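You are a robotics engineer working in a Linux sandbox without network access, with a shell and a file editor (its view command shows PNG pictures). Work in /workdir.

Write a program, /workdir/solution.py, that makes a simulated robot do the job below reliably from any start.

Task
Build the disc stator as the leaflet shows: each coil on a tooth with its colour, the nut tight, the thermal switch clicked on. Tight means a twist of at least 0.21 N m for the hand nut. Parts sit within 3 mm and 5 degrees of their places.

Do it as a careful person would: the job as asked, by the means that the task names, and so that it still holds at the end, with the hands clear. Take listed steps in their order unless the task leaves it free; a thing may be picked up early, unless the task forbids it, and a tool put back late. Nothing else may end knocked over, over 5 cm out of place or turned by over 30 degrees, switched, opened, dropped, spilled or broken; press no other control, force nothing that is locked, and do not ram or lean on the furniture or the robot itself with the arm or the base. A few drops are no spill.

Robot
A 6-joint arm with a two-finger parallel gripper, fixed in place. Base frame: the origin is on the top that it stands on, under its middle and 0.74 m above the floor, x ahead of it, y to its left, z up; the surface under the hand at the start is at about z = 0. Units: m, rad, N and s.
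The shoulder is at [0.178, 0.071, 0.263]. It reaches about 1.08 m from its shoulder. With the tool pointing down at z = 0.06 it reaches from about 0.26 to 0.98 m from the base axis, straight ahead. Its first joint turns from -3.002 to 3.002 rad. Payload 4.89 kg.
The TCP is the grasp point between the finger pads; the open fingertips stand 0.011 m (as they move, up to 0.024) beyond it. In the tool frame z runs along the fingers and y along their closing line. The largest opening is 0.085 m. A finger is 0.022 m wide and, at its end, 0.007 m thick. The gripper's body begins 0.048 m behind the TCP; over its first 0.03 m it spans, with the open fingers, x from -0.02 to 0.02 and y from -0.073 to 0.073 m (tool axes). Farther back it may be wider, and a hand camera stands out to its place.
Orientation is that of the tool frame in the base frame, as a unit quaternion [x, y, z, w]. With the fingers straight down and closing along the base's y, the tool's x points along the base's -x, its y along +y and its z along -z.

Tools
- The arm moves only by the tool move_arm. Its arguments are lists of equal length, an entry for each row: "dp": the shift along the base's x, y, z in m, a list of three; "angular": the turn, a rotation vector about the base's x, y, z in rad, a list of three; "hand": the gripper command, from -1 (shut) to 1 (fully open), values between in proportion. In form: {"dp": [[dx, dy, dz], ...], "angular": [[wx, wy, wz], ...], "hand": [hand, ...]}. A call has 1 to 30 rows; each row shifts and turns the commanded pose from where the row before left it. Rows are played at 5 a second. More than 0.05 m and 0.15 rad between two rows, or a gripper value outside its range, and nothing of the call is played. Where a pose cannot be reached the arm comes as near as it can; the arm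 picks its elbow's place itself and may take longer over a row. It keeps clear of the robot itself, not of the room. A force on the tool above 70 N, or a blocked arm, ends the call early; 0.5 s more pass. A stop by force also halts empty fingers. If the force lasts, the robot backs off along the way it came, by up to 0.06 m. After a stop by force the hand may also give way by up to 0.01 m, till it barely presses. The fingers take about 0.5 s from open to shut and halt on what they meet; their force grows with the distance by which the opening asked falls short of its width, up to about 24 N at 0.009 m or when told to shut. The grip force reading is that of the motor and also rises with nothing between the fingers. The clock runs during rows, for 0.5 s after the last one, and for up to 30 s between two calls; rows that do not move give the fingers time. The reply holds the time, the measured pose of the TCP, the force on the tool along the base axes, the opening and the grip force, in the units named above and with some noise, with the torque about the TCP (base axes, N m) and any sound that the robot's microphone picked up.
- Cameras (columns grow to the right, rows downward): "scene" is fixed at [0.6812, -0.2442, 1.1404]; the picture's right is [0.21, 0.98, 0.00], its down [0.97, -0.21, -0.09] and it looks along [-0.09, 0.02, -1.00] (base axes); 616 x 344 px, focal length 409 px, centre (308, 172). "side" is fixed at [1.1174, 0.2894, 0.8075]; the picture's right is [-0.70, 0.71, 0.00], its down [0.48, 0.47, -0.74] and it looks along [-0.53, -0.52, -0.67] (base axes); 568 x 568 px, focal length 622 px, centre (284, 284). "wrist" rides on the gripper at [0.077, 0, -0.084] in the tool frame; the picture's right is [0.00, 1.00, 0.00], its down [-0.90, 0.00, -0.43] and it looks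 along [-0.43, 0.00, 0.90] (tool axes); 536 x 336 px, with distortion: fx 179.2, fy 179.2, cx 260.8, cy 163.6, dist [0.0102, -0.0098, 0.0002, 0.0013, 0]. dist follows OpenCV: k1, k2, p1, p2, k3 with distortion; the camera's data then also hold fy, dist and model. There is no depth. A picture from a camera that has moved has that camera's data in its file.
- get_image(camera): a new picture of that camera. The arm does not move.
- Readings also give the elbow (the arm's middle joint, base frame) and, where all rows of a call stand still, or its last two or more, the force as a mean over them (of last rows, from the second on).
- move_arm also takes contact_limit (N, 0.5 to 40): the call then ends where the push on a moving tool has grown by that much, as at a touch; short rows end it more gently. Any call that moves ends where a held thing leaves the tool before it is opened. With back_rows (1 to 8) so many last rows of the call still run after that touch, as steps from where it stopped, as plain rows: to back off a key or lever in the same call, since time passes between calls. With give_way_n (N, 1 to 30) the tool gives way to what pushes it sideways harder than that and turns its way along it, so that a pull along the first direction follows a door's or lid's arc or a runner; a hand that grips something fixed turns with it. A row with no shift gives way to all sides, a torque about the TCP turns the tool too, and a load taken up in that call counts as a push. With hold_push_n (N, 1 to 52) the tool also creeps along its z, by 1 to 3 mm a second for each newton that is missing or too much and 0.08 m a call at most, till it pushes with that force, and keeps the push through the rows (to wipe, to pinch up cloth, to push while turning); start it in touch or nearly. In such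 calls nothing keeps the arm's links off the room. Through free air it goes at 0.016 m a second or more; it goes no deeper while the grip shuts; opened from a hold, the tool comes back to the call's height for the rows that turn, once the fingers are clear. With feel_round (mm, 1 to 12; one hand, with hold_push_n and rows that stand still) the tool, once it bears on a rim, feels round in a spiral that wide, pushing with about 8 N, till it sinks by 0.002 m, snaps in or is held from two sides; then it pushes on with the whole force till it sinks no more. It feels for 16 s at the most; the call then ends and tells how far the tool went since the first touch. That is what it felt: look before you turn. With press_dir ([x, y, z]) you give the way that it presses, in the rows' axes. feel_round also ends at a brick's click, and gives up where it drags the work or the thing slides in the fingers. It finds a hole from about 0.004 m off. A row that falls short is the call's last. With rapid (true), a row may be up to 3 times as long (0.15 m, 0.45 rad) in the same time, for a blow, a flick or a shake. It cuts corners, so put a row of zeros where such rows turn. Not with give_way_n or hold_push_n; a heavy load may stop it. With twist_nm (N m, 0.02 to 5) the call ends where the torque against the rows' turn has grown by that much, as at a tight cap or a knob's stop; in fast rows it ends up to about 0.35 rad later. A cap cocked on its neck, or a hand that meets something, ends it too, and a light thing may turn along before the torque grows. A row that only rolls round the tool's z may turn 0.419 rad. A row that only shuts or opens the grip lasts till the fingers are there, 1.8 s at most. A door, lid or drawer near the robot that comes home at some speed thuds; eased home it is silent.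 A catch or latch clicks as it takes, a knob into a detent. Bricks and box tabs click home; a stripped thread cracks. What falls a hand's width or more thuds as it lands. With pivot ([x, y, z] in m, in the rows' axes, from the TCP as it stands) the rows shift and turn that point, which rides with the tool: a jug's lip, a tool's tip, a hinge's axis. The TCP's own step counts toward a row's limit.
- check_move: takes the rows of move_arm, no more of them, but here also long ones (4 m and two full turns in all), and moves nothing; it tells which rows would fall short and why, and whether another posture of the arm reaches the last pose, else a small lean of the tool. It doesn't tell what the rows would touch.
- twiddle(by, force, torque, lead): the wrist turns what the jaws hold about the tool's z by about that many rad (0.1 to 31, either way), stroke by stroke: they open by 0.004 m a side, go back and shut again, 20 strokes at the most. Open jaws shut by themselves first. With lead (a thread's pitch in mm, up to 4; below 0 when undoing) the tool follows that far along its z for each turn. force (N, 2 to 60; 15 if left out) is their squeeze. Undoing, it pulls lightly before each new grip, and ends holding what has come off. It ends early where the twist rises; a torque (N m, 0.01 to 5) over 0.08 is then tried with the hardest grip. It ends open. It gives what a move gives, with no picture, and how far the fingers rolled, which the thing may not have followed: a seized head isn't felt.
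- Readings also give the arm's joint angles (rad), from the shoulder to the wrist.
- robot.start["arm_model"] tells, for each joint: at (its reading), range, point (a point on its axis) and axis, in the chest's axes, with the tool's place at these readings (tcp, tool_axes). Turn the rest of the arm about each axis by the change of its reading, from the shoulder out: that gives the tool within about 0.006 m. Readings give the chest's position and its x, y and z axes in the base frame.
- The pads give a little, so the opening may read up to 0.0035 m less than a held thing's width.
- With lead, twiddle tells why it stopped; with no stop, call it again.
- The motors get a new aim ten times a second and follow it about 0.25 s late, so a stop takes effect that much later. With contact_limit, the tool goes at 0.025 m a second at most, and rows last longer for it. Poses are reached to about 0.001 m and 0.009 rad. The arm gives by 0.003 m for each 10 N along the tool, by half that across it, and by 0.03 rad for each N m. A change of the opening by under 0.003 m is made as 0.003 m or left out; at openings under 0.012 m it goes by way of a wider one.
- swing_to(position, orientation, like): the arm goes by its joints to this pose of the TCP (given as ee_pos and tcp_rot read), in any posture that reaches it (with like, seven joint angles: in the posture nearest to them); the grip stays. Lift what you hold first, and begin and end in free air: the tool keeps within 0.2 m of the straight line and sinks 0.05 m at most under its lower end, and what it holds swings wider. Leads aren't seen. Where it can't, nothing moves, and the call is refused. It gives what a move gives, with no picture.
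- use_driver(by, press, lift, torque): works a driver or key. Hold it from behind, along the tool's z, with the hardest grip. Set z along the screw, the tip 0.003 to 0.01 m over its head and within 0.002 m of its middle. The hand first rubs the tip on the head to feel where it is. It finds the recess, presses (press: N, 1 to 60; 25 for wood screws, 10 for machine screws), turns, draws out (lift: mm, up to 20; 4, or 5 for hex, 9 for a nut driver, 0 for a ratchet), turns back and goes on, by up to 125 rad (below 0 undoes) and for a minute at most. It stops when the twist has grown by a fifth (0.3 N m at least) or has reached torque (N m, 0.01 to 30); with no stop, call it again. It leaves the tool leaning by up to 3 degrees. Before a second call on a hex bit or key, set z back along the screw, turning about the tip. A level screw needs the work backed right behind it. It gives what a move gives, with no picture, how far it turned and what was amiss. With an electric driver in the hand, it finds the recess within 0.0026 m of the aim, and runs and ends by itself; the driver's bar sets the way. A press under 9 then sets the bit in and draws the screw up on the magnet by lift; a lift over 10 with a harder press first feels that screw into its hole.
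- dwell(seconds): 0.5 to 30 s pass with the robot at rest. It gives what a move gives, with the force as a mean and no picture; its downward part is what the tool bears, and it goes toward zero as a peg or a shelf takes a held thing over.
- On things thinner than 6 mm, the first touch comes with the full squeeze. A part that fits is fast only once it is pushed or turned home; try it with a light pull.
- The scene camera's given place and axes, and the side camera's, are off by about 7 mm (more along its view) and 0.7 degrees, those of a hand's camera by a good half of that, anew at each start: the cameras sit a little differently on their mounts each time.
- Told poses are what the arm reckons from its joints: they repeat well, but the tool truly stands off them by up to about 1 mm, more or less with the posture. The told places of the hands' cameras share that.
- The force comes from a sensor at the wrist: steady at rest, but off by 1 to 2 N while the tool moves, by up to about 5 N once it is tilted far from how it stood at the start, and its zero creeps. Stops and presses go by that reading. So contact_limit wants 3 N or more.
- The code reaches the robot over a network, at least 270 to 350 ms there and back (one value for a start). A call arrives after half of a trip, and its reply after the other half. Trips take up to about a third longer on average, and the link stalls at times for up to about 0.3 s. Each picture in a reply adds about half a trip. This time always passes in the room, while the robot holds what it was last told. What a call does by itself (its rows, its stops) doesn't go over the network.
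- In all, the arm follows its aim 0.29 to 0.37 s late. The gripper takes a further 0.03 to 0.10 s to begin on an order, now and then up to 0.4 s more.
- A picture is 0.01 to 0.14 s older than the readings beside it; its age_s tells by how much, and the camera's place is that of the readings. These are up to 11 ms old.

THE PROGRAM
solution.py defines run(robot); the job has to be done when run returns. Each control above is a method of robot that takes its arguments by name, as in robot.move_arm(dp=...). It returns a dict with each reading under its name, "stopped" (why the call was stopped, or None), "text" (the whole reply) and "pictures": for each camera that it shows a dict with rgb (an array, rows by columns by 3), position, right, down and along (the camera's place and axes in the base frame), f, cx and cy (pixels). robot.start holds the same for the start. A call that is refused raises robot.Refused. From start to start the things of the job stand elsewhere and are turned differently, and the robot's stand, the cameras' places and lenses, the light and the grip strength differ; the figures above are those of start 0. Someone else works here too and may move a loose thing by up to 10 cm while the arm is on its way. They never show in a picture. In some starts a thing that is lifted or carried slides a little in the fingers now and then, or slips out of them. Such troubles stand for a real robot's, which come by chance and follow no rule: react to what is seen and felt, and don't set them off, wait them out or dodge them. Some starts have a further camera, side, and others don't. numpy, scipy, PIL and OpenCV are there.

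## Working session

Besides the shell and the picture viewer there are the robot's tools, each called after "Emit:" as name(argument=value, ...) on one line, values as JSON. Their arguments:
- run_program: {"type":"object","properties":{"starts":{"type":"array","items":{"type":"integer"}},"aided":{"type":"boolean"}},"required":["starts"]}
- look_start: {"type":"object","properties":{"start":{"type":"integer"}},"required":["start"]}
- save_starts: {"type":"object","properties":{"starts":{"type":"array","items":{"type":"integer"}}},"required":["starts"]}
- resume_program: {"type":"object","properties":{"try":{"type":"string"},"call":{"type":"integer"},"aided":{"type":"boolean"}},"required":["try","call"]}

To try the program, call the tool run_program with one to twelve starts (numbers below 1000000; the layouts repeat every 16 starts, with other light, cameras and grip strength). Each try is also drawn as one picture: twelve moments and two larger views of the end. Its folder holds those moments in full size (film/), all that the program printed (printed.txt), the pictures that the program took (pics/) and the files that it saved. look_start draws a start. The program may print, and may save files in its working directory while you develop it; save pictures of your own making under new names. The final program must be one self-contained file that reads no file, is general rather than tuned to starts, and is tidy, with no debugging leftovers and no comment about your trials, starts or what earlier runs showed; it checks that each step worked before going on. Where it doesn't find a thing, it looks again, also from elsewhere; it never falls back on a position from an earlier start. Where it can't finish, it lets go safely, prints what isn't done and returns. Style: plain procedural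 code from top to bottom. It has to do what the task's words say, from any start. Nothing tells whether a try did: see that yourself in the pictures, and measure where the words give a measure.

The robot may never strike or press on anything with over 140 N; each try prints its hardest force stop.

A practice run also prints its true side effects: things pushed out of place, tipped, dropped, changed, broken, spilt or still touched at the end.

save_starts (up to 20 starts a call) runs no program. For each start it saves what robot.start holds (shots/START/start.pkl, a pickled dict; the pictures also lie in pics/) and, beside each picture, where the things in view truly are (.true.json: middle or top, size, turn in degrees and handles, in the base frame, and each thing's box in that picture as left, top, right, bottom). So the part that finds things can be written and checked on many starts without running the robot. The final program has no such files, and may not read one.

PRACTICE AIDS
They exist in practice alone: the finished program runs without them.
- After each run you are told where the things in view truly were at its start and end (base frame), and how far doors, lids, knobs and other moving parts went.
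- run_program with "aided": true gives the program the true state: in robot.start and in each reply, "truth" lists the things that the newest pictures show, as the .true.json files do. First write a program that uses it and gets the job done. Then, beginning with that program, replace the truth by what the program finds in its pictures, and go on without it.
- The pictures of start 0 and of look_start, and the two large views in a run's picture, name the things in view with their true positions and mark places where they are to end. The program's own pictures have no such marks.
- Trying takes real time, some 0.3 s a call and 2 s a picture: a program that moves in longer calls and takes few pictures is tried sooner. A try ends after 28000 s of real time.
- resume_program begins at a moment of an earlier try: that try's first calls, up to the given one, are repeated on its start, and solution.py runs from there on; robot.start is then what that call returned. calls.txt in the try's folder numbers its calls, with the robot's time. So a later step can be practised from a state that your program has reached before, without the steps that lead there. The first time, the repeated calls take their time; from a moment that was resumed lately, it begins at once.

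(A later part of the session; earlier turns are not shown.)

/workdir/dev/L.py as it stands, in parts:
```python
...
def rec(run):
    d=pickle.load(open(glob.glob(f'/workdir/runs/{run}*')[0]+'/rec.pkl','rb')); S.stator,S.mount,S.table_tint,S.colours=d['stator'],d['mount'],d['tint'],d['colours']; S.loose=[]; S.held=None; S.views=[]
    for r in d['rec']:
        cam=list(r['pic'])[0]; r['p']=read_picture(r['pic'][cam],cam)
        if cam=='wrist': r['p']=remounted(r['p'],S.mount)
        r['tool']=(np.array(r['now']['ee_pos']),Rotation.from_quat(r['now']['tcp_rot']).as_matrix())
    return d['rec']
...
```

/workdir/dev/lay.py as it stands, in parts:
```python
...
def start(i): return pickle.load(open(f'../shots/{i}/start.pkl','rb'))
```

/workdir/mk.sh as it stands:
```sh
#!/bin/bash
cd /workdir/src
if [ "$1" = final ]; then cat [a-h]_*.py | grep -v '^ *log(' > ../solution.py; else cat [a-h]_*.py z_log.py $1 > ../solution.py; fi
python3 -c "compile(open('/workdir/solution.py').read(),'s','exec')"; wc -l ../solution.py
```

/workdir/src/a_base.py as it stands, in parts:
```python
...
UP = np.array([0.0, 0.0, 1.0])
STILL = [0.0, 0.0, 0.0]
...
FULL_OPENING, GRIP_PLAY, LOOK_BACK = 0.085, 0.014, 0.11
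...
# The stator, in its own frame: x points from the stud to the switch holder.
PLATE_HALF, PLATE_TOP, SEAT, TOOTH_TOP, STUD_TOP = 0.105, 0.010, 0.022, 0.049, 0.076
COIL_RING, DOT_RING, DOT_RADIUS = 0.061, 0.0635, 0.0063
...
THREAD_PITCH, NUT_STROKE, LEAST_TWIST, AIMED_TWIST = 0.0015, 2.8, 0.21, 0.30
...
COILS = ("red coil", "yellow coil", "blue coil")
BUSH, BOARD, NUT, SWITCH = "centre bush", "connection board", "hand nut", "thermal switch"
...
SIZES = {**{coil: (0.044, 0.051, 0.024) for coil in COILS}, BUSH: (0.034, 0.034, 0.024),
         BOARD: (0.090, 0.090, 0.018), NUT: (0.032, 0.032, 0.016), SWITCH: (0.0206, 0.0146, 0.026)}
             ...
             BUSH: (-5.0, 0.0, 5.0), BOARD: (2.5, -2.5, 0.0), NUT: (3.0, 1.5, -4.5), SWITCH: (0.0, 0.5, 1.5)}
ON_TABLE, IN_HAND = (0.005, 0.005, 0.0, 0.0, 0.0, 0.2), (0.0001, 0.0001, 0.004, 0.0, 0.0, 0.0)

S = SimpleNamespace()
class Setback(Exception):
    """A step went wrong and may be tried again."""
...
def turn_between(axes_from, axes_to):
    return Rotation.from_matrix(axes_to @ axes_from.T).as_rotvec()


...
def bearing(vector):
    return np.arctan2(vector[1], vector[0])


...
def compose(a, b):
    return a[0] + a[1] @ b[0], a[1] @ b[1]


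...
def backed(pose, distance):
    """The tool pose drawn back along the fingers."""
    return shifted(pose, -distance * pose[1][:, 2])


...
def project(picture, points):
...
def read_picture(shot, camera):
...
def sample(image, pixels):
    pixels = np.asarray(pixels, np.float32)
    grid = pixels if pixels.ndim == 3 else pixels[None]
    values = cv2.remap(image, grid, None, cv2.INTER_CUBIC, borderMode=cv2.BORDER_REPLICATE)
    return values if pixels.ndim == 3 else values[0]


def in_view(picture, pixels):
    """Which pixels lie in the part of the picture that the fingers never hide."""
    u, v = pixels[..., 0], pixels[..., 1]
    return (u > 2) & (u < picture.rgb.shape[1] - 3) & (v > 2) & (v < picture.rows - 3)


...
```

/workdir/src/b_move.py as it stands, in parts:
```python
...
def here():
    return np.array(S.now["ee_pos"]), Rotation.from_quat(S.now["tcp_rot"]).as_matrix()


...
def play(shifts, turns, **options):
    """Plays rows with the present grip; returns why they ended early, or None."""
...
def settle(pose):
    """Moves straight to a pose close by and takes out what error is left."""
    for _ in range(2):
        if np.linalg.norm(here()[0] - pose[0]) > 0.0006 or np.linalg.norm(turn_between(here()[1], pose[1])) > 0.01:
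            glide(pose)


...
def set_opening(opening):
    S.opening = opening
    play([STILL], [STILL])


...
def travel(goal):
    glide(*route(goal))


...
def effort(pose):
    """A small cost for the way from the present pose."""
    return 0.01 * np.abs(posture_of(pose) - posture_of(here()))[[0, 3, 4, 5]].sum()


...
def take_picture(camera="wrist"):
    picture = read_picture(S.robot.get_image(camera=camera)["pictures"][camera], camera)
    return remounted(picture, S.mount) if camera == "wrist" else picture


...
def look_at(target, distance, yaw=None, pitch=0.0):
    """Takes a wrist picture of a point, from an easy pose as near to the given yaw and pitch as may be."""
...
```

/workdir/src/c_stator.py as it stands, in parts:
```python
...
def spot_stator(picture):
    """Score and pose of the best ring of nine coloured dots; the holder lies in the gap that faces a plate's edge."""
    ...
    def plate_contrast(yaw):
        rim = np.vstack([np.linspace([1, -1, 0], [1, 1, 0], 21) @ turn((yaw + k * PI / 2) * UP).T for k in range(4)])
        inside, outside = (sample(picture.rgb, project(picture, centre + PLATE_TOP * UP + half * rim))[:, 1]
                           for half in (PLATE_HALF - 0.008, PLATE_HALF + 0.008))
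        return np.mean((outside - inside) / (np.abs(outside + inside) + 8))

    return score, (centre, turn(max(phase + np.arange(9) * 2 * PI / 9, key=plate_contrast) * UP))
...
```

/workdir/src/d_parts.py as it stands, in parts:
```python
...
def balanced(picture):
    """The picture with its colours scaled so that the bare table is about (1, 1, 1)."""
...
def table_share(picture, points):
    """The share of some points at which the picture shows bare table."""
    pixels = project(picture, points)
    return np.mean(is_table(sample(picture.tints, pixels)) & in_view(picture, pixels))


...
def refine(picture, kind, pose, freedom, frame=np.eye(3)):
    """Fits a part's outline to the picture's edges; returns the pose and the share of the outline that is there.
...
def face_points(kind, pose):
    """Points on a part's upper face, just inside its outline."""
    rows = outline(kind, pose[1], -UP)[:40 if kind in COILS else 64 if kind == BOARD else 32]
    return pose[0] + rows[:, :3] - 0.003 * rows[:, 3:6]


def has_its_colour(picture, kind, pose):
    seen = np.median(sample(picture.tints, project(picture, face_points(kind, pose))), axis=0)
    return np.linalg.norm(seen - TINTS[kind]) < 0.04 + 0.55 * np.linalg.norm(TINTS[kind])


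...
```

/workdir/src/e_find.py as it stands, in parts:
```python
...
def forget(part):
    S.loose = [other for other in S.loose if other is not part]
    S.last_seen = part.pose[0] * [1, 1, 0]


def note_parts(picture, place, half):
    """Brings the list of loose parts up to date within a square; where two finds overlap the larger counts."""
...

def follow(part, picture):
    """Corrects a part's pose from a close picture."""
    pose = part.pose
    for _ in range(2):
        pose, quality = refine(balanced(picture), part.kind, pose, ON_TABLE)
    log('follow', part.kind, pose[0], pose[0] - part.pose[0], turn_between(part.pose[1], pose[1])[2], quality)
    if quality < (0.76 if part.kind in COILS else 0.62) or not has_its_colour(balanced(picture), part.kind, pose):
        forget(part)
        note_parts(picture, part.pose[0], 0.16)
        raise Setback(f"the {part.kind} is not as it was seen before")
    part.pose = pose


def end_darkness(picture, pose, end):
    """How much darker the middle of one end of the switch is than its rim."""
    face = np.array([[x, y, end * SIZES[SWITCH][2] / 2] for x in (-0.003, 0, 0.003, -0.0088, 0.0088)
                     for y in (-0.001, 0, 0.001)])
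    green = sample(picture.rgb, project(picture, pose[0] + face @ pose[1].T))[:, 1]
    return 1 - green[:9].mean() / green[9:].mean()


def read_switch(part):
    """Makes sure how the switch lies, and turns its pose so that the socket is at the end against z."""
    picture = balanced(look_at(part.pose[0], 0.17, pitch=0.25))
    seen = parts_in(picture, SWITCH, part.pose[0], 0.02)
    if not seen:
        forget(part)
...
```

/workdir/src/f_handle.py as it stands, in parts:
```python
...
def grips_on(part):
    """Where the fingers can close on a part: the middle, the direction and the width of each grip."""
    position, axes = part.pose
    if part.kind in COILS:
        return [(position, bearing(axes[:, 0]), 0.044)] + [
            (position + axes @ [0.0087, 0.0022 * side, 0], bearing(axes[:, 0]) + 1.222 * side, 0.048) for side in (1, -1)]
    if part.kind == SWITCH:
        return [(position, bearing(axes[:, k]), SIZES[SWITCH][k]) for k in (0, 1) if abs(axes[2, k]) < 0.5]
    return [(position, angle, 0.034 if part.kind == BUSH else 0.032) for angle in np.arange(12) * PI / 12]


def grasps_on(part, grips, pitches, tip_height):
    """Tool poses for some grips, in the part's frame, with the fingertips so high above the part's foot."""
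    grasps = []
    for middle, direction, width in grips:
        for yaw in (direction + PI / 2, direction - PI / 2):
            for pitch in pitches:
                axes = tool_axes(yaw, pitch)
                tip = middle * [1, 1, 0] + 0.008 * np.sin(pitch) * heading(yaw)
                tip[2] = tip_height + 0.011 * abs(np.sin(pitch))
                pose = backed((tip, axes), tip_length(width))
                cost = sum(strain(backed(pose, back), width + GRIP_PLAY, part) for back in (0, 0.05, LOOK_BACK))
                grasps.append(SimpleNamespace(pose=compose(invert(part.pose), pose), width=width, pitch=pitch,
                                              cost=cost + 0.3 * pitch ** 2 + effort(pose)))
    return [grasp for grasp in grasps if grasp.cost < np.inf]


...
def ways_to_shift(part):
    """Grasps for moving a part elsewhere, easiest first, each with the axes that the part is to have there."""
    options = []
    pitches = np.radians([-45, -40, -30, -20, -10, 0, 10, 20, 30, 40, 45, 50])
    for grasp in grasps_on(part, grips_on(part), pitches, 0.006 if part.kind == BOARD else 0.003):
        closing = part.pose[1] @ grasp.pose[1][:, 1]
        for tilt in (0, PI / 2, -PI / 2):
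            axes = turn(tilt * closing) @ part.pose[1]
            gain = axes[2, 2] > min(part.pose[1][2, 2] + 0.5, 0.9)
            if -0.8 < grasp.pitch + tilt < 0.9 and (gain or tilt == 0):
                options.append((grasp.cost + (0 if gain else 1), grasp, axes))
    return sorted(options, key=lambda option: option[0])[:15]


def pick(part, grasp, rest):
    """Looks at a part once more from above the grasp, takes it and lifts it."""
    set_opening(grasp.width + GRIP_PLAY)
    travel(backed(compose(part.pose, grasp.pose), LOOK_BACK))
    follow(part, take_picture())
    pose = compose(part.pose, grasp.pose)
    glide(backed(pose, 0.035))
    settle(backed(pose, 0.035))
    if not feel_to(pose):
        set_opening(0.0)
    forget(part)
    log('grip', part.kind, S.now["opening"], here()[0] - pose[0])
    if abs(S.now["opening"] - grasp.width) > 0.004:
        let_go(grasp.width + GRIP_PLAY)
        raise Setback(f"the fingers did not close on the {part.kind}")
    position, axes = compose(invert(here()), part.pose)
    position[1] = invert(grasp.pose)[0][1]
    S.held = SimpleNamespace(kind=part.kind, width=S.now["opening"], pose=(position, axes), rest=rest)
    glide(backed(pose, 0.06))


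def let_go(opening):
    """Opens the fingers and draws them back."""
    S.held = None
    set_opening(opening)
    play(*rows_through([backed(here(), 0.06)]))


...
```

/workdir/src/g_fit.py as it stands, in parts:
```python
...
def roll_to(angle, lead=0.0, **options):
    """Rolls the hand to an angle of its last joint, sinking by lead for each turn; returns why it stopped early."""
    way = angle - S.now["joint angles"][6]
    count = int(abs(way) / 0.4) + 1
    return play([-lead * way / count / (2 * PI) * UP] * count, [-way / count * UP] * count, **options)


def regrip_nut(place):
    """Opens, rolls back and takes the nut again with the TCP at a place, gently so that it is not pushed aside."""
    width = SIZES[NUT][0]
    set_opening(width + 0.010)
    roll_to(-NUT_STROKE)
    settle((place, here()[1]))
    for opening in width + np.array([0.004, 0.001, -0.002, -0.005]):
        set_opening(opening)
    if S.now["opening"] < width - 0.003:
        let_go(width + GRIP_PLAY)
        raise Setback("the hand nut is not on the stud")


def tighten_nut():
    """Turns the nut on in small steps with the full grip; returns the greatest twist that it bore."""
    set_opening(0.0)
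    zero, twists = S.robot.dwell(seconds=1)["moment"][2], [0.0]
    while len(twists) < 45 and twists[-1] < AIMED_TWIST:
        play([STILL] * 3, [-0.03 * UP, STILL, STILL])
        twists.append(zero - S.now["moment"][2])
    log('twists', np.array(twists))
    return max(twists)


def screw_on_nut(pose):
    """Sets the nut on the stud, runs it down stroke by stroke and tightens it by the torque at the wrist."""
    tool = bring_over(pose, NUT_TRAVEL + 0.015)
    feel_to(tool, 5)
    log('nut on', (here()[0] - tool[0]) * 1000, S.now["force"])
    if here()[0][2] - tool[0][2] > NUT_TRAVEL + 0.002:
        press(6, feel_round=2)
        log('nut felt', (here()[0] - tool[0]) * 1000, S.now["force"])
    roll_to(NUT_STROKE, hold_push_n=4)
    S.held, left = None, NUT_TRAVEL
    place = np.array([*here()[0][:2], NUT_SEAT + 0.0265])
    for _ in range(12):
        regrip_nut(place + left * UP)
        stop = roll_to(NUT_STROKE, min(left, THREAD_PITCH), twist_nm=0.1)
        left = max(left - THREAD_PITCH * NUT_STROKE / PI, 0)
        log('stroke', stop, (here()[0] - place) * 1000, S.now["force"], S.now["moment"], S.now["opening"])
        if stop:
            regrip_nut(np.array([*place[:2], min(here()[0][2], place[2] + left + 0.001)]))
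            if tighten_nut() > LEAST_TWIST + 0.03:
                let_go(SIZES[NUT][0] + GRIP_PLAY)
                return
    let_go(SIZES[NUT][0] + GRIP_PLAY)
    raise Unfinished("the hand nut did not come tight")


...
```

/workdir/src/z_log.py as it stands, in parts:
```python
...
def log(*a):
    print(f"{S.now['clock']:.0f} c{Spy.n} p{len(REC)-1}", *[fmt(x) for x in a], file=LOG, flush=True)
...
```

View /workdir/tmp/m.png

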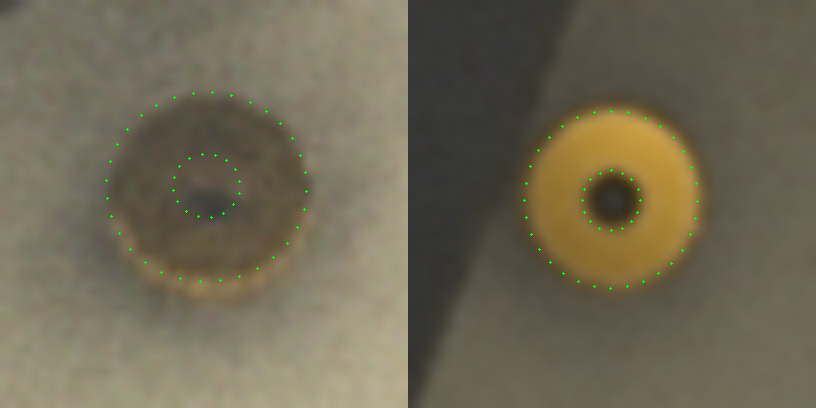

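```bash
cd /workdir/src; python3 - <<'E'
s=open('a_base.py').read()
s=s.replace("STUD_TOP = 0.105,","STUD_TOP = 0.111,")
open('a_base.py','w').write(s)
s=open('c_stator.py').read()
s=s.replace('''        inside, outside = (sample(picture.rgb, project(picture, centre + PLATE_TOP * UP + half * rim))[:, 1]
                           for half in (PLATE_HALF - 0.008, PLATE_HALF + 0.008))
        return np.mean((outside - inside) / (np.abs(outside + inside) + 8))
''','''        pixels = [project(picture, centre + PLATE_TOP * UP + (PLATE_HALF + gap) * rim) for gap in (-0.006, 0.007)]
        inside, outside = (sample(picture.rgb, side)[:, 1] for side in pixels)
        return np.sum((outside - inside) / (np.abs(outside + inside) + 8) * in_view(picture, pixels[1]))
''')
open('c_stator.py','w').write(s)

s=open('e_find.py').read()
a=s.index('def follow'); b=s.index('def end_darkness')
s=s[:a]+'''def follow(part, picture):
    """Corrects a part's pose from a close picture; false if the picture does not show it there."""
    picture, pose = balanced(picture), part.pose
    for _ in range(2):
        pose, quality = refine(picture, part.kind, pose, ON_TABLE)
    log('follow', part.kind, pose[0], pose[0] - part.pose[0], turn_between(part.pose[1], pose[1])[2], quality)
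    if quality < (0.76 if part.kind in COILS else 0.62) or not has_its_colour(picture, part.kind, pose):
        return False
    part.pose = pose
    return True


def confirm(part, picture):
    """Follows a part in a picture or, as shadows and reflections may hide it, in a few from elsewhere."""
    for pitch in (0.25, -0.2, None):
        if follow(part, picture):
            return
        if pitch is None or table_share(balanced(picture), face_points(part.kind, part.pose)) > 0.8:
            break
        picture = look_at(part.pose[0], 0.22, pitch=pitch)
    forget(part)
    note_parts(picture, part.pose[0], 0.16)
    raise Setback(f"the {part.kind} is not as it was seen before")


'''+s[b:]
s=s.replace('''                follow(part, picture)
            sight''','''                follow(part, picture)
            sight''')
open('e_find.py','w').write(s)

s=open('f_handle.py').read()
s=s.replace('''        return [(position, bearing(axes[:, 0]), 0.044)] + [
            (position + axes @ [0.0087, 0.0022 * side, 0], bearing(axes[:, 0]) + 1.222 * side, 0.048) for side in (1, -1)]
''','''        return [(position + axes @ [x, side * y, 0], bearing(axes[:, 0]) + side * angle, width)
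                for x, y, angle, width in COIL_GRIPS for side in ((1, -1) if angle else (1,))]
''')
s=s.replace("cost=cost + 0.3 * pitch ** 2 + effort(pose)))","cost=cost + 0.3 * pitch ** 2 + effort(pose) + 0.3 * (width > 0.05)))")
s=s.replace("40, 45, 50])","40, 45, 50, 55])").replace("grasp.pitch + tilt < 0.9 ","grasp.pitch + tilt < 1.0 ")
s=s.replace('''    follow(part, take_picture())
    pose = compose(part.pose, grasp.pose)
''','''    confirm(part, take_picture())
    pose = compose(part.pose, grasp.pose)
    if np.linalg.norm(here()[0] - backed(pose, LOOK_BACK)[0]) > 0.02:
        travel(backed(pose, LOOK_BACK))
''')
s=s.replace('''    if abs(S.now["opening"] - grasp.width) > 0.004:''','''    if abs(S.now["opening"] - grasp.width) > (0.01 if grasp.width > 0.05 else 0.004):''')
open('f_handle.py','w').write(s)
s=open('a_base.py').read()
s=s.replace("ON_TABLE, IN_HAND","COIL_GRIPS = ((0.0, 0.0, 0.0, 0.044), (0.0087, 0.0022, 1.222, 0.048), (0.0, 0.0053, 0.733, 0.053))\nON_TABLE, IN_HAND")
open('a_base.py','w').write(s)

s=open('g_fit.py').read()
a=s.index('def regrip_nut'); b=s.index('def screw_on_nut')
s=s[:a]+'''def regrip_nut(place):
    """Opens, rolls back and gently takes the nut again with the TCP at a place; returns the torque read unloaded."""
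    width = SIZES[NUT][0]
    set_opening(width + 0.010)
    roll_to(-NUT_STROKE)
    settle((place, here()[1]))
    unloaded = S.robot.dwell(seconds=1)["moment"][2]
    for opening in width + np.array([0.004, 0.001, -0.002, -0.005]):
        set_opening(opening)
    if S.now["opening"] < width - 0.003:
        let_go(width + GRIP_PLAY)
        raise Setback("the hand nut is not on the stud")
    return unloaded


def tighten_nut(place):
    """Turns the nut on in small steps with the full grip; returns the greatest twist that it bore."""
    unloaded, twists = regrip_nut(place), [0.0]
    set_opening(0.0)
    while len(twists) < 45 and twists[-1] < AIMED_TWIST:
        play([STILL] * 4, [-0.03 * UP] + [STILL] * 3)
        twists.append(S.now["moment"][2] - unloaded)
    log('twists', unloaded, np.array(twists))
    return max(twists)


'''+s[b:]
s=s.replace('''        if stop:
            regrip_nut(np.array([*place[:2], min(here()[0][2], place[2] + left + 0.001)]))
            if tighten_nut() > LEAST_TWIST + 0.03:
                let_go(SIZES[NUT][0] + GRIP_PLAY)
                return
''','''        if stop and tighten_nut(place + left * UP) > LEAST_TWIST + 0.04:
            let_go(SIZES[NUT][0] + GRIP_PLAY)
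            return
''')
open('g_fit.py','w').write(s)
E
../mk.sh; cd ../dev; cat > t7.py <<'E'
from L import *
from lay import start
for i in range(32):
    d=start(i); print(i,[(c[:2],round(float(s),2),round(np.degrees(bearing(po[1][:,0])))) for c in ('scene','wrist') for s,po in [spot_stator(read_picture(d['pictures'][c],c))] if s>0.55],end='; ')
for run in ('019_start14','019_start6','019_start7','019_start13','018_start9'):
    R=rec(run); print([round(np.degrees(bearing(spot_stator(R[j]['p'])[1][1][:,0]))) for j in range(2,9)])
E
python3 t7.py
```

```text
1196 ../solution.py
0 [('sc', 0.84, 88), ('wr', 0.84, 92)]; 1 [('sc', 0.84, 92), ('wr', 0.73, 92)]; 2 [('sc', 0.89, 88), ('wr', 0.83, 88)]; 3 [('sc', 0.81, 88), ('wr', 0.82, 92)]; 4 [('sc', 0.85, 44), ('wr', 0.83, 44)]; 5 [('sc', 0.84, 92), ('wr', 0.87, 92)]; 6 [('sc', 0.83, 92), ('wr', 0.61, 92)]; 7 [('sc', 0.7, 44), ('wr', 0.88, 44)]; 8 [('sc', 0.87, 92)]; 9 [('sc', 0.85, 88), ('wr', 0.84, 88)]; 10 [('sc', 0.81, 92), ('wr', 0.66, 88)]; 11 [('sc', 0.88, 88), ('wr', 0.83, 92)]; 12 [('sc', 0.87, 88), ('wr', 0.84, 88)]; 13 [('sc', 0.77, 44), ('wr', 0.84, 44)]; 14 [('sc', 0.8, 88)]; 15 [('sc', 0.84, 88)]; 16 [('sc', 0.74, 88), ('wr', 0.84, 88)]; 17 [('sc', 0.87, 88), ('wr', 0.86, 92)]; 18 [('sc', 0.85, 92), ('wr', 0.85, 88)]; 19 [('sc', 0.85, 92)]; 20 [('sc', 0.86, 44), ('wr', 0.88, 44)]; 21 [('sc', 0.86, 92)]; 22 [('sc', 0.68, 88), ('wr', 0.82, 88)]; 23 [('sc', 0.88, 44), ('wr', 0.91, 44)]; 24 [('sc', 0.87, 92), ('wr', 0.86, 92)]; 25 [('sc', 0.86, 88)]; 26 [('sc', 0.84, 92), ('wr', 0.8, 92)]; 27 [('sc', 0.85, 92), ('wr', 0.82, 88)]; 28 [('sc', 0.86, 92), ('wr', 0.83, 88)]; 29 [('sc', 0.86, 44), ('wr', 0.85, 44)]; 30 [('sc', 0.83, 88), ('wr', 0.65, 92)]; 31 [('sc', 0.83, 92), ('wr', 0.78, 92)]; [88, 88, 88, 88, 88, 88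, 88]
[92, 92, 92, 92, 88, 92, 92]
[44, 44, 44, 44, 44, 44, 44]
[44, 44, 44, 44, 44, 44, 44]
[88, 88, 88, 88, 88, 88, 88]
```

Emit:
run_program(starts=[39,45,38,46,37,43], aided=true)

```text
start 39: the program crashed; ended at 36 s after 66 calls; force stops 0; side effects: none; picture: runs/020_start39/film.png
truly, at the start (base frame, m): red coil middle [0.253, -0.217, 0.012], turned 159.0 degrees; yellow coil middle [0.413, -0.644, 0.012], turned 147.0 degrees; blue coil middle [0.262, -0.698, 0.012], turned 114.0 degrees; red coil middle [0.568, -0.677, 0.012], turned 180.0 degrees; yellow coil middle [0.407, -0.525, 0.012], turned -38.0 degrees; blue coil middle [0.281, -0.361, 0.012], turned -134.0 degrees; red coil middle [0.47, -0.819, 0.012], turned -159.0 degrees; yellow coil middle [-0.195, -0.375, 0.012], turned 89.0 degrees; blue coil middle [0.092, -0.61, 0.012], turned 2.0 degrees; centre bush middle [0.35, -0.419, 0.012], turned 35.0 degrees; connection board middle [-0.042, -0.442, 0.009], turned -131.0 degrees; hand nut middle [-0.006, -0.255, 0.008], turned -130.0 degrees; thermal switch middle [0.323, -0.589, 0.008], turned -143.0 degrees; new carbon brush middle [-0.122, -0.118, 0.029], turned 135.0 degrees; scrap tray middle [-0.219, -0.184, 0.015], turned 135.0 degrees
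truly, at the end (base frame, m): red coil middle [0.253, -0.217, 0.012], turned 159.0 degrees; yellow coil middle [0.413, -0.644, 0.012], turned 147.0 degrees; blue coil middle [0.262, -0.698, 0.012], turned 114.0 degrees; red coil middle [0.568, -0.677, 0.012], turned 180.0 degrees; yellow coil middle [0.407, -0.525, 0.012], turned -38.0 degrees; blue coil middle [0.281, -0.361, 0.012], turned -134.0 degrees; red coil middle [0.47, -0.819, 0.012], turned -159.0 degrees; yellow coil middle [-0.195, -0.375, 0.012], turned 89.0 degrees; blue coil middle [0.092, -0.61, 0.012], turned 2.0 degrees; centre bush middle [0.35, -0.419, 0.012], turned 35.0 degrees; connection board middle [-0.042, -0.442, 0.009], turned -131.0 degrees; hand nut middle [-0.006, -0.255, 0.008], turned -130.0 degrees; thermal switch middle [0.323, -0.589, 0.008], turned -143.0 degrees; new carbon brush middle [-0.122, -0.118, 0.029], turned 135.0 degrees; scrap tray middle [-0.219, -0.184, 0.015], turned 135.0 degrees
Stopped: the stator was not found. Not done: red coil, yellow coil, blue coil, centre bush, connection board, hand nut, thermal switch.
Traceback (most recent call last):
  File "solution.py", line 1196, in run
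    pickle.dump(dict(rec=REC, stator=S.stator, mount=S.mount, tint=S.table_tint, colours=S.colours), open('rec.pkl', 'wb'))
                                                                   ^^^^^^^^^^^^
AttributeError: 'types.SimpleNamespace' object has no attribute 'table_tint'

start 45: the program ran to its end; ended at 1061 s after 580 calls; force stops 0; side effects: none; picture: runs/020_start45/film.png
truly, at the start (base frame, m): red coil middle [0.124, -0.308, 0.012], turned 60.0 degrees; yellow coil middle [0.422, -0.719, 0.012], turned -26.0 degrees; blue coil middle [0.389, -0.85, 0.012], turned 157.0 degrees; red coil middle [0.336, -0.553, 0.012], turned 146.0 degrees; yellow coil middle [0.281, -0.648, 0.012], turned 26.0 degrees; blue coil middle [0.297, -0.388, 0.012], turned 155.0 degrees; red coil middle [0.228, -0.89, 0.012], turned -51.0 degrees; yellow coil middle [0.03, -0.422, 0.012], turned -35.0 degrees; blue coil middle [-0.114, -0.332, 0.012], turned 153.0 degrees; centre bush middle [0.263, -0.818, 0.012], turned -115.0 degrees; connection board middle [-0.111, -0.509, 0.009], turned 144.0 degrees; hand nut middle [-0.201, -0.397, 0.008], turned -165.0 degrees; thermal switch middle [0.089, -0.71, 0.008], turned -31.0 degrees
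truly, at the end (base frame, m): red coil middle [0.115, -0.475, 0.034], turned 105.0 degrees; yellow coil middle [0.125, -0.594, 0.034], turned -96.0 degrees; blue coil middle [0.157, -0.479, 0.034], turned 66.0 degrees; red coil middle [0.189, -0.549, 0.034], turned -15.0 degrees; yellow coil middle [0.186, -0.508, 0.034], turned 25.0 degrees; blue coil middle [0.07, -0.539, 0.034], turned -175.0 degrees; red coil middle [0.088, -0.577, 0.034], turned -135.0 degrees; yellow coil middle [0.081, -0.499, 0.034], turned 145.0 degrees; blue coil middle [0.166, -0.584, 0.034], turned -55.0 degrees; centre bush middle [0.131, -0.534, 0.034], turned -25.0 degrees; connection board middle [0.131, -0.534, 0.055], turned 99.0 degrees; hand nut middle [0.131, -0.534, 0.072], turned 72.0 degrees; thermal switch middle [0.202, -0.463, 0.035], turned 135.0 degrees; leaflet middle [-0.118, -0.738, 0.133], turned 136.0 degrees
Trying again: the blue coil slipped out of the fingers.
Trying again: the blue coil slipped out of the fingers.
Trying again: the connection board slipped out of the fingers.
The stator is built.

start 38: the program ran to its end; ended at 889 s after 511 calls; force stops 0; side effects: none; picture: runs/020_start38/film.png
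truly, at the start (base frame, m): red coil middle [0.523, -0.36, 0.012], turned -86.0 degrees; yellow coil middle [0.953, -0.229, 0.012], turned -13.0 degrees; blue coil middle [0.681, -0.173, 0.012], turned -2.0 degrees; red coil middle [0.794, -0.304, 0.012], turned -135.0 degrees; yellow coil middle [0.653, -0.237, 0.012], turned 88.0 degrees; blue coil middle [0.293, -0.101, 0.012], turned 49.0 degrees; red coil middle [0.803, -0.112, 0.012], turned -11.0 degrees; yellow coil middle [0.513, -0.033, 0.012], turned -107.0 degrees; blue coil middle [0.447, -0.383, 0.012], turned -123.0 degrees; centre bush middle [0.771, -0.405, 0.012], turned -164.0 degrees; connection board middle [0.207, -0.402, 0.009], turned 18.0 degrees; hand nut middle [0.166, -0.134, 0.008], turned 176.0 degrees; thermal switch middle [0.656, -0.414, 0.008], turned 130.0 degrees; leaflet middle [0.505, -0.552, 0.133], turned 177.0 degrees
truly, at the end (base frame, m): red coil middle [0.471, -0.296, 0.034], turned -90.0 degrees; yellow coil middle [0.491, -0.177, 0.034], turned 70.0 degrees; blue coil middle [0.43, -0.282, 0.034], turned -130.0 degrees; red coil middle [0.417, -0.204, 0.034], turned 150.0 degrees; yellow coil middle [0.41, -0.246, 0.034], turned -170.0 degrees; blue coil middle [0.53, -0.245, 0.034], turned -11.0 degrees; red coil middle [0.522, -0.204, 0.034], turned 30.0 degrees; yellow coil middle [0.51, -0.281, 0.034], turned -50.0 degrees; blue coil middle [0.449, -0.178, 0.034], turned 110.0 degrees; centre bush middle [0.47, -0.235, 0.034], turned 107.0 degrees; connection board middle [0.47, -0.235, 0.055], turned 61.0 degrees; hand nut middle [0.47, -0.235, 0.072], turned 113.0 degrees; thermal switch middle [0.47, -0.135, 0.035], turned 179.0 degrees; leaflet middle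 [0.505, -0.552, 0.133], turned 177.0 degrees
Trying again: the fingers did not close on the yellow coil.
The stator is built.

start 46: the program ran to its end; ended at 918 s after 519 calls; force stops 0; side effects: none; picture: runs/020_start46/film.png
truly, at the start (base frame, m): red coil middle [0.334, -0.165, 0.012], turned 24.0 degrees; yellow coil middle [0.838, -0.049, 0.012], turned -174.0 degrees; blue coil middle [1.005, -0.193, 0.012], turned 48.0 degrees; red coil middle [0.859, -0.377, 0.012], turned -172.0 degrees; yellow coil middle [1.029, -0.272, 0.012], turned -90.0 degrees; blue coil middle [0.32, -0.392, 0.012], turned -89.0 degrees; red coil middle [0.871, -0.254, 0.012], turned -143.0 degrees; yellow coil middle [0.595, -0.045, 0.012], turned 13.0 degrees; blue coil middle [0.357, -0.266, 0.012], turned 123.0 degrees; centre bush middle [0.909, -0.106, 0.012], turned 88.0 degrees; connection board middle [0.501, -0.267, 0.009], turned 137.0 degrees; hand nut middle [0.543, -0.382, 0.008], turned 19.0 degrees; thermal switch middle [0.911, -0.176, 0.008], turned 94.0 degrees; leaflet middle [0.694, -0.542, 0.133], turned 177.0 degrees
truly, at the end (base frame, m): red coil middle [0.617, -0.205, 0.034], turned 150.0 degrees; yellow coil middle [0.709, -0.281, 0.034], turned -50.0 degrees; blue coil middle [0.649, -0.177, 0.034], turned 110.0 degrees; red coil middle [0.723, -0.204, 0.034], turned 30.0 degrees; yellow coil middle [0.691, -0.178, 0.034], turned 70.0 degrees; blue coil middle [0.73, -0.246, 0.034], turned -10.0 degrees; red coil middle [0.67, -0.296, 0.034], turned -89.0 degrees; yellow coil middle [0.61, -0.246, 0.034], turned -169.0 degrees; blue coil middle [0.631, -0.281, 0.034], turned -130.0 degrees; centre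 bush middle [0.67, -0.235, 0.034], turned -49.0 degrees; connection board middle [0.67, -0.235, 0.055], turned 133.0 degrees; hand nut middle [0.67, -0.235, 0.072], turned -3.0 degrees; thermal switch middle [0.67, -0.135, 0.035], turned -179.0 degrees; leaflet middle [0.694, -0.542, 0.133], turned 177.0 degrees
The stator is built.

start 37: the program ran to its end; ended at 918 s after 517 calls; force stops 0; side effects: none; picture: runs/020_start37/film.png
truly, at the start (base frame, m): red coil middle [0.353, -0.439, 0.012], turned 61.0 degrees; yellow coil middle [0.433, -0.132, 0.012], turned 109.0 degrees; blue coil middle [0.726, -0.318, 0.012], turned 30.0 degrees; red coil middle [0.7, -0.208, 0.012], turned 56.0 degrees; yellow coil middle [0.618, -0.259, 0.012], turned 68.0 degrees; blue coil middle [0.358, -0.123, 0.012], turned -95.0 degrees; red coil middle [0.596, -0.401, 0.012], turned 137.0 degrees; yellow coil middle [0.196, -0.118, 0.012], turned 20.0 degrees; blue coil middle [0.104, -0.293, 0.012], turned 67.0 degrees; centre bush middle [0.428, -0.441, 0.012], turned 158.0 degrees; connection board middle [0.233, -0.3, 0.009], turned 170.0 degrees; hand nut middle [0.149, -0.518, 0.008], turned 109.0 degrees; thermal switch middle [0.855, -0.401, 0.008], turned -175.0 degrees; leaflet middle [0.485, -0.591, 0.133], turned -179.0 degrees
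truly, at the end (base frame, m): red coil middle [0.473, -0.255, 0.034], turned 30.0 degrees; yellow coil middle [0.441, -0.228, 0.034], turned 70.0 degrees; blue coil middle [0.48, -0.295, 0.034], turned -10.0 degrees; red coil middle [0.367, -0.255, 0.034], turned 150.0 degrees; yellow coil middle [0.46, -0.331, 0.034], turned -50.0 degrees; blue coil middle [0.381, -0.332, 0.034], turned -130.0 degrees; red coil middle [0.42, -0.346, 0.034], turned -90.0 degrees; yellow coil middle [0.36, -0.296, 0.034], turned -170.0 degrees; blue coil middle [0.4, -0.227, 0.034], turned 110.0 degrees; centre bush middle [0.42, -0.285, 0.034], turned -114.0 degrees; connection board middle [0.42, -0.285, 0.055], turned -148.0 degrees; hand nut middle [0.42, -0.285, 0.072], turned -140.0 degrees; thermal switch middle [0.42, -0.185, 0.035], turned 180.0 degrees; leaflet middle [0.485, -0.591, 0.133], turned -179.0 degrees
The stator is built.

start 43: the program ran to its end; ended at 979 s after 566 calls; force stops 0; side effects: none; picture: runs/020_start43/film.png
truly, at the start (base frame, m): red coil middle [0.415, -0.416, 0.012], turned 177.0 degrees; yellow coil middle [0.602, -0.421, 0.012], turned 83.0 degrees; blue coil middle [0.643, -0.229, 0.012], turned 47.0 degrees; red coil middle [0.732, -0.107, 0.012], turned 153.0 degrees; yellow coil middle [0.462, -0.088, 0.012], turned -158.0 degrees; blue coil middle [0.259, -0.148, 0.012], turned 111.0 degrees; red coil middle [0.884, -0.456, 0.012], turned 169.0 degrees; yellow coil middle [0.31, -0.235, 0.012], turned 81.0 degrees; blue coil middle [0.126, -0.426, 0.012], turned -70.0 degrees; centre bush middle [0.704, -0.309, 0.012], turned -11.0 degrees; connection board middle [0.158, -0.263, 0.009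], turned -70.0 degrees; hand nut middle [0.206, -0.455, 0.008], turned -68.0 degrees; thermal switch middle [0.712, -0.444, 0.008], turned -38.0 degrees; leaflet middle [0.466, -0.591, 0.133], turned -178.0 degrees
truly, at the end (base frame, m): red coil middle [0.47, -0.346, 0.034], turned -90.0 degrees; yellow coil middle [0.491, -0.227, 0.034], turned 70.0 degrees; blue coil middle [0.53, -0.296, 0.034], turned -10.0 degrees; red coil middle [0.523, -0.254, 0.034], turned 30.0 degrees; yellow coil middle [0.51, -0.332, 0.034], turned -50.0 degrees; blue coil middle [0.432, -0.332, 0.034], turned -130.0 degrees; red coil middle [0.417, -0.255, 0.034], turned 150.0 degrees; yellow coil middle [0.41, -0.296, 0.034], turned -170.0 degrees; blue coil middle [0.449, -0.227, 0.034], turned 110.0 degrees; centre bush middle [0.47, -0.285, 0.034], turned -103.0 degrees; connection board middle [0.47, -0.285, 0.055], turned -18.0 degrees; hand nut middle [0.47, -0.285, 0.072], turned -45.0 degrees; thermal switch middle [0.47, -0.185, 0.035], turned 179.0 degrees; leaflet middle [0.466, -0.591, 0.133], turned -178.0 degrees
Trying again: the fingers did not close on the red coil.
Trying again: the blue coil slipped out of the fingers.
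Trying again: the connection board slipped out of the fingers.
The stator is built.
```

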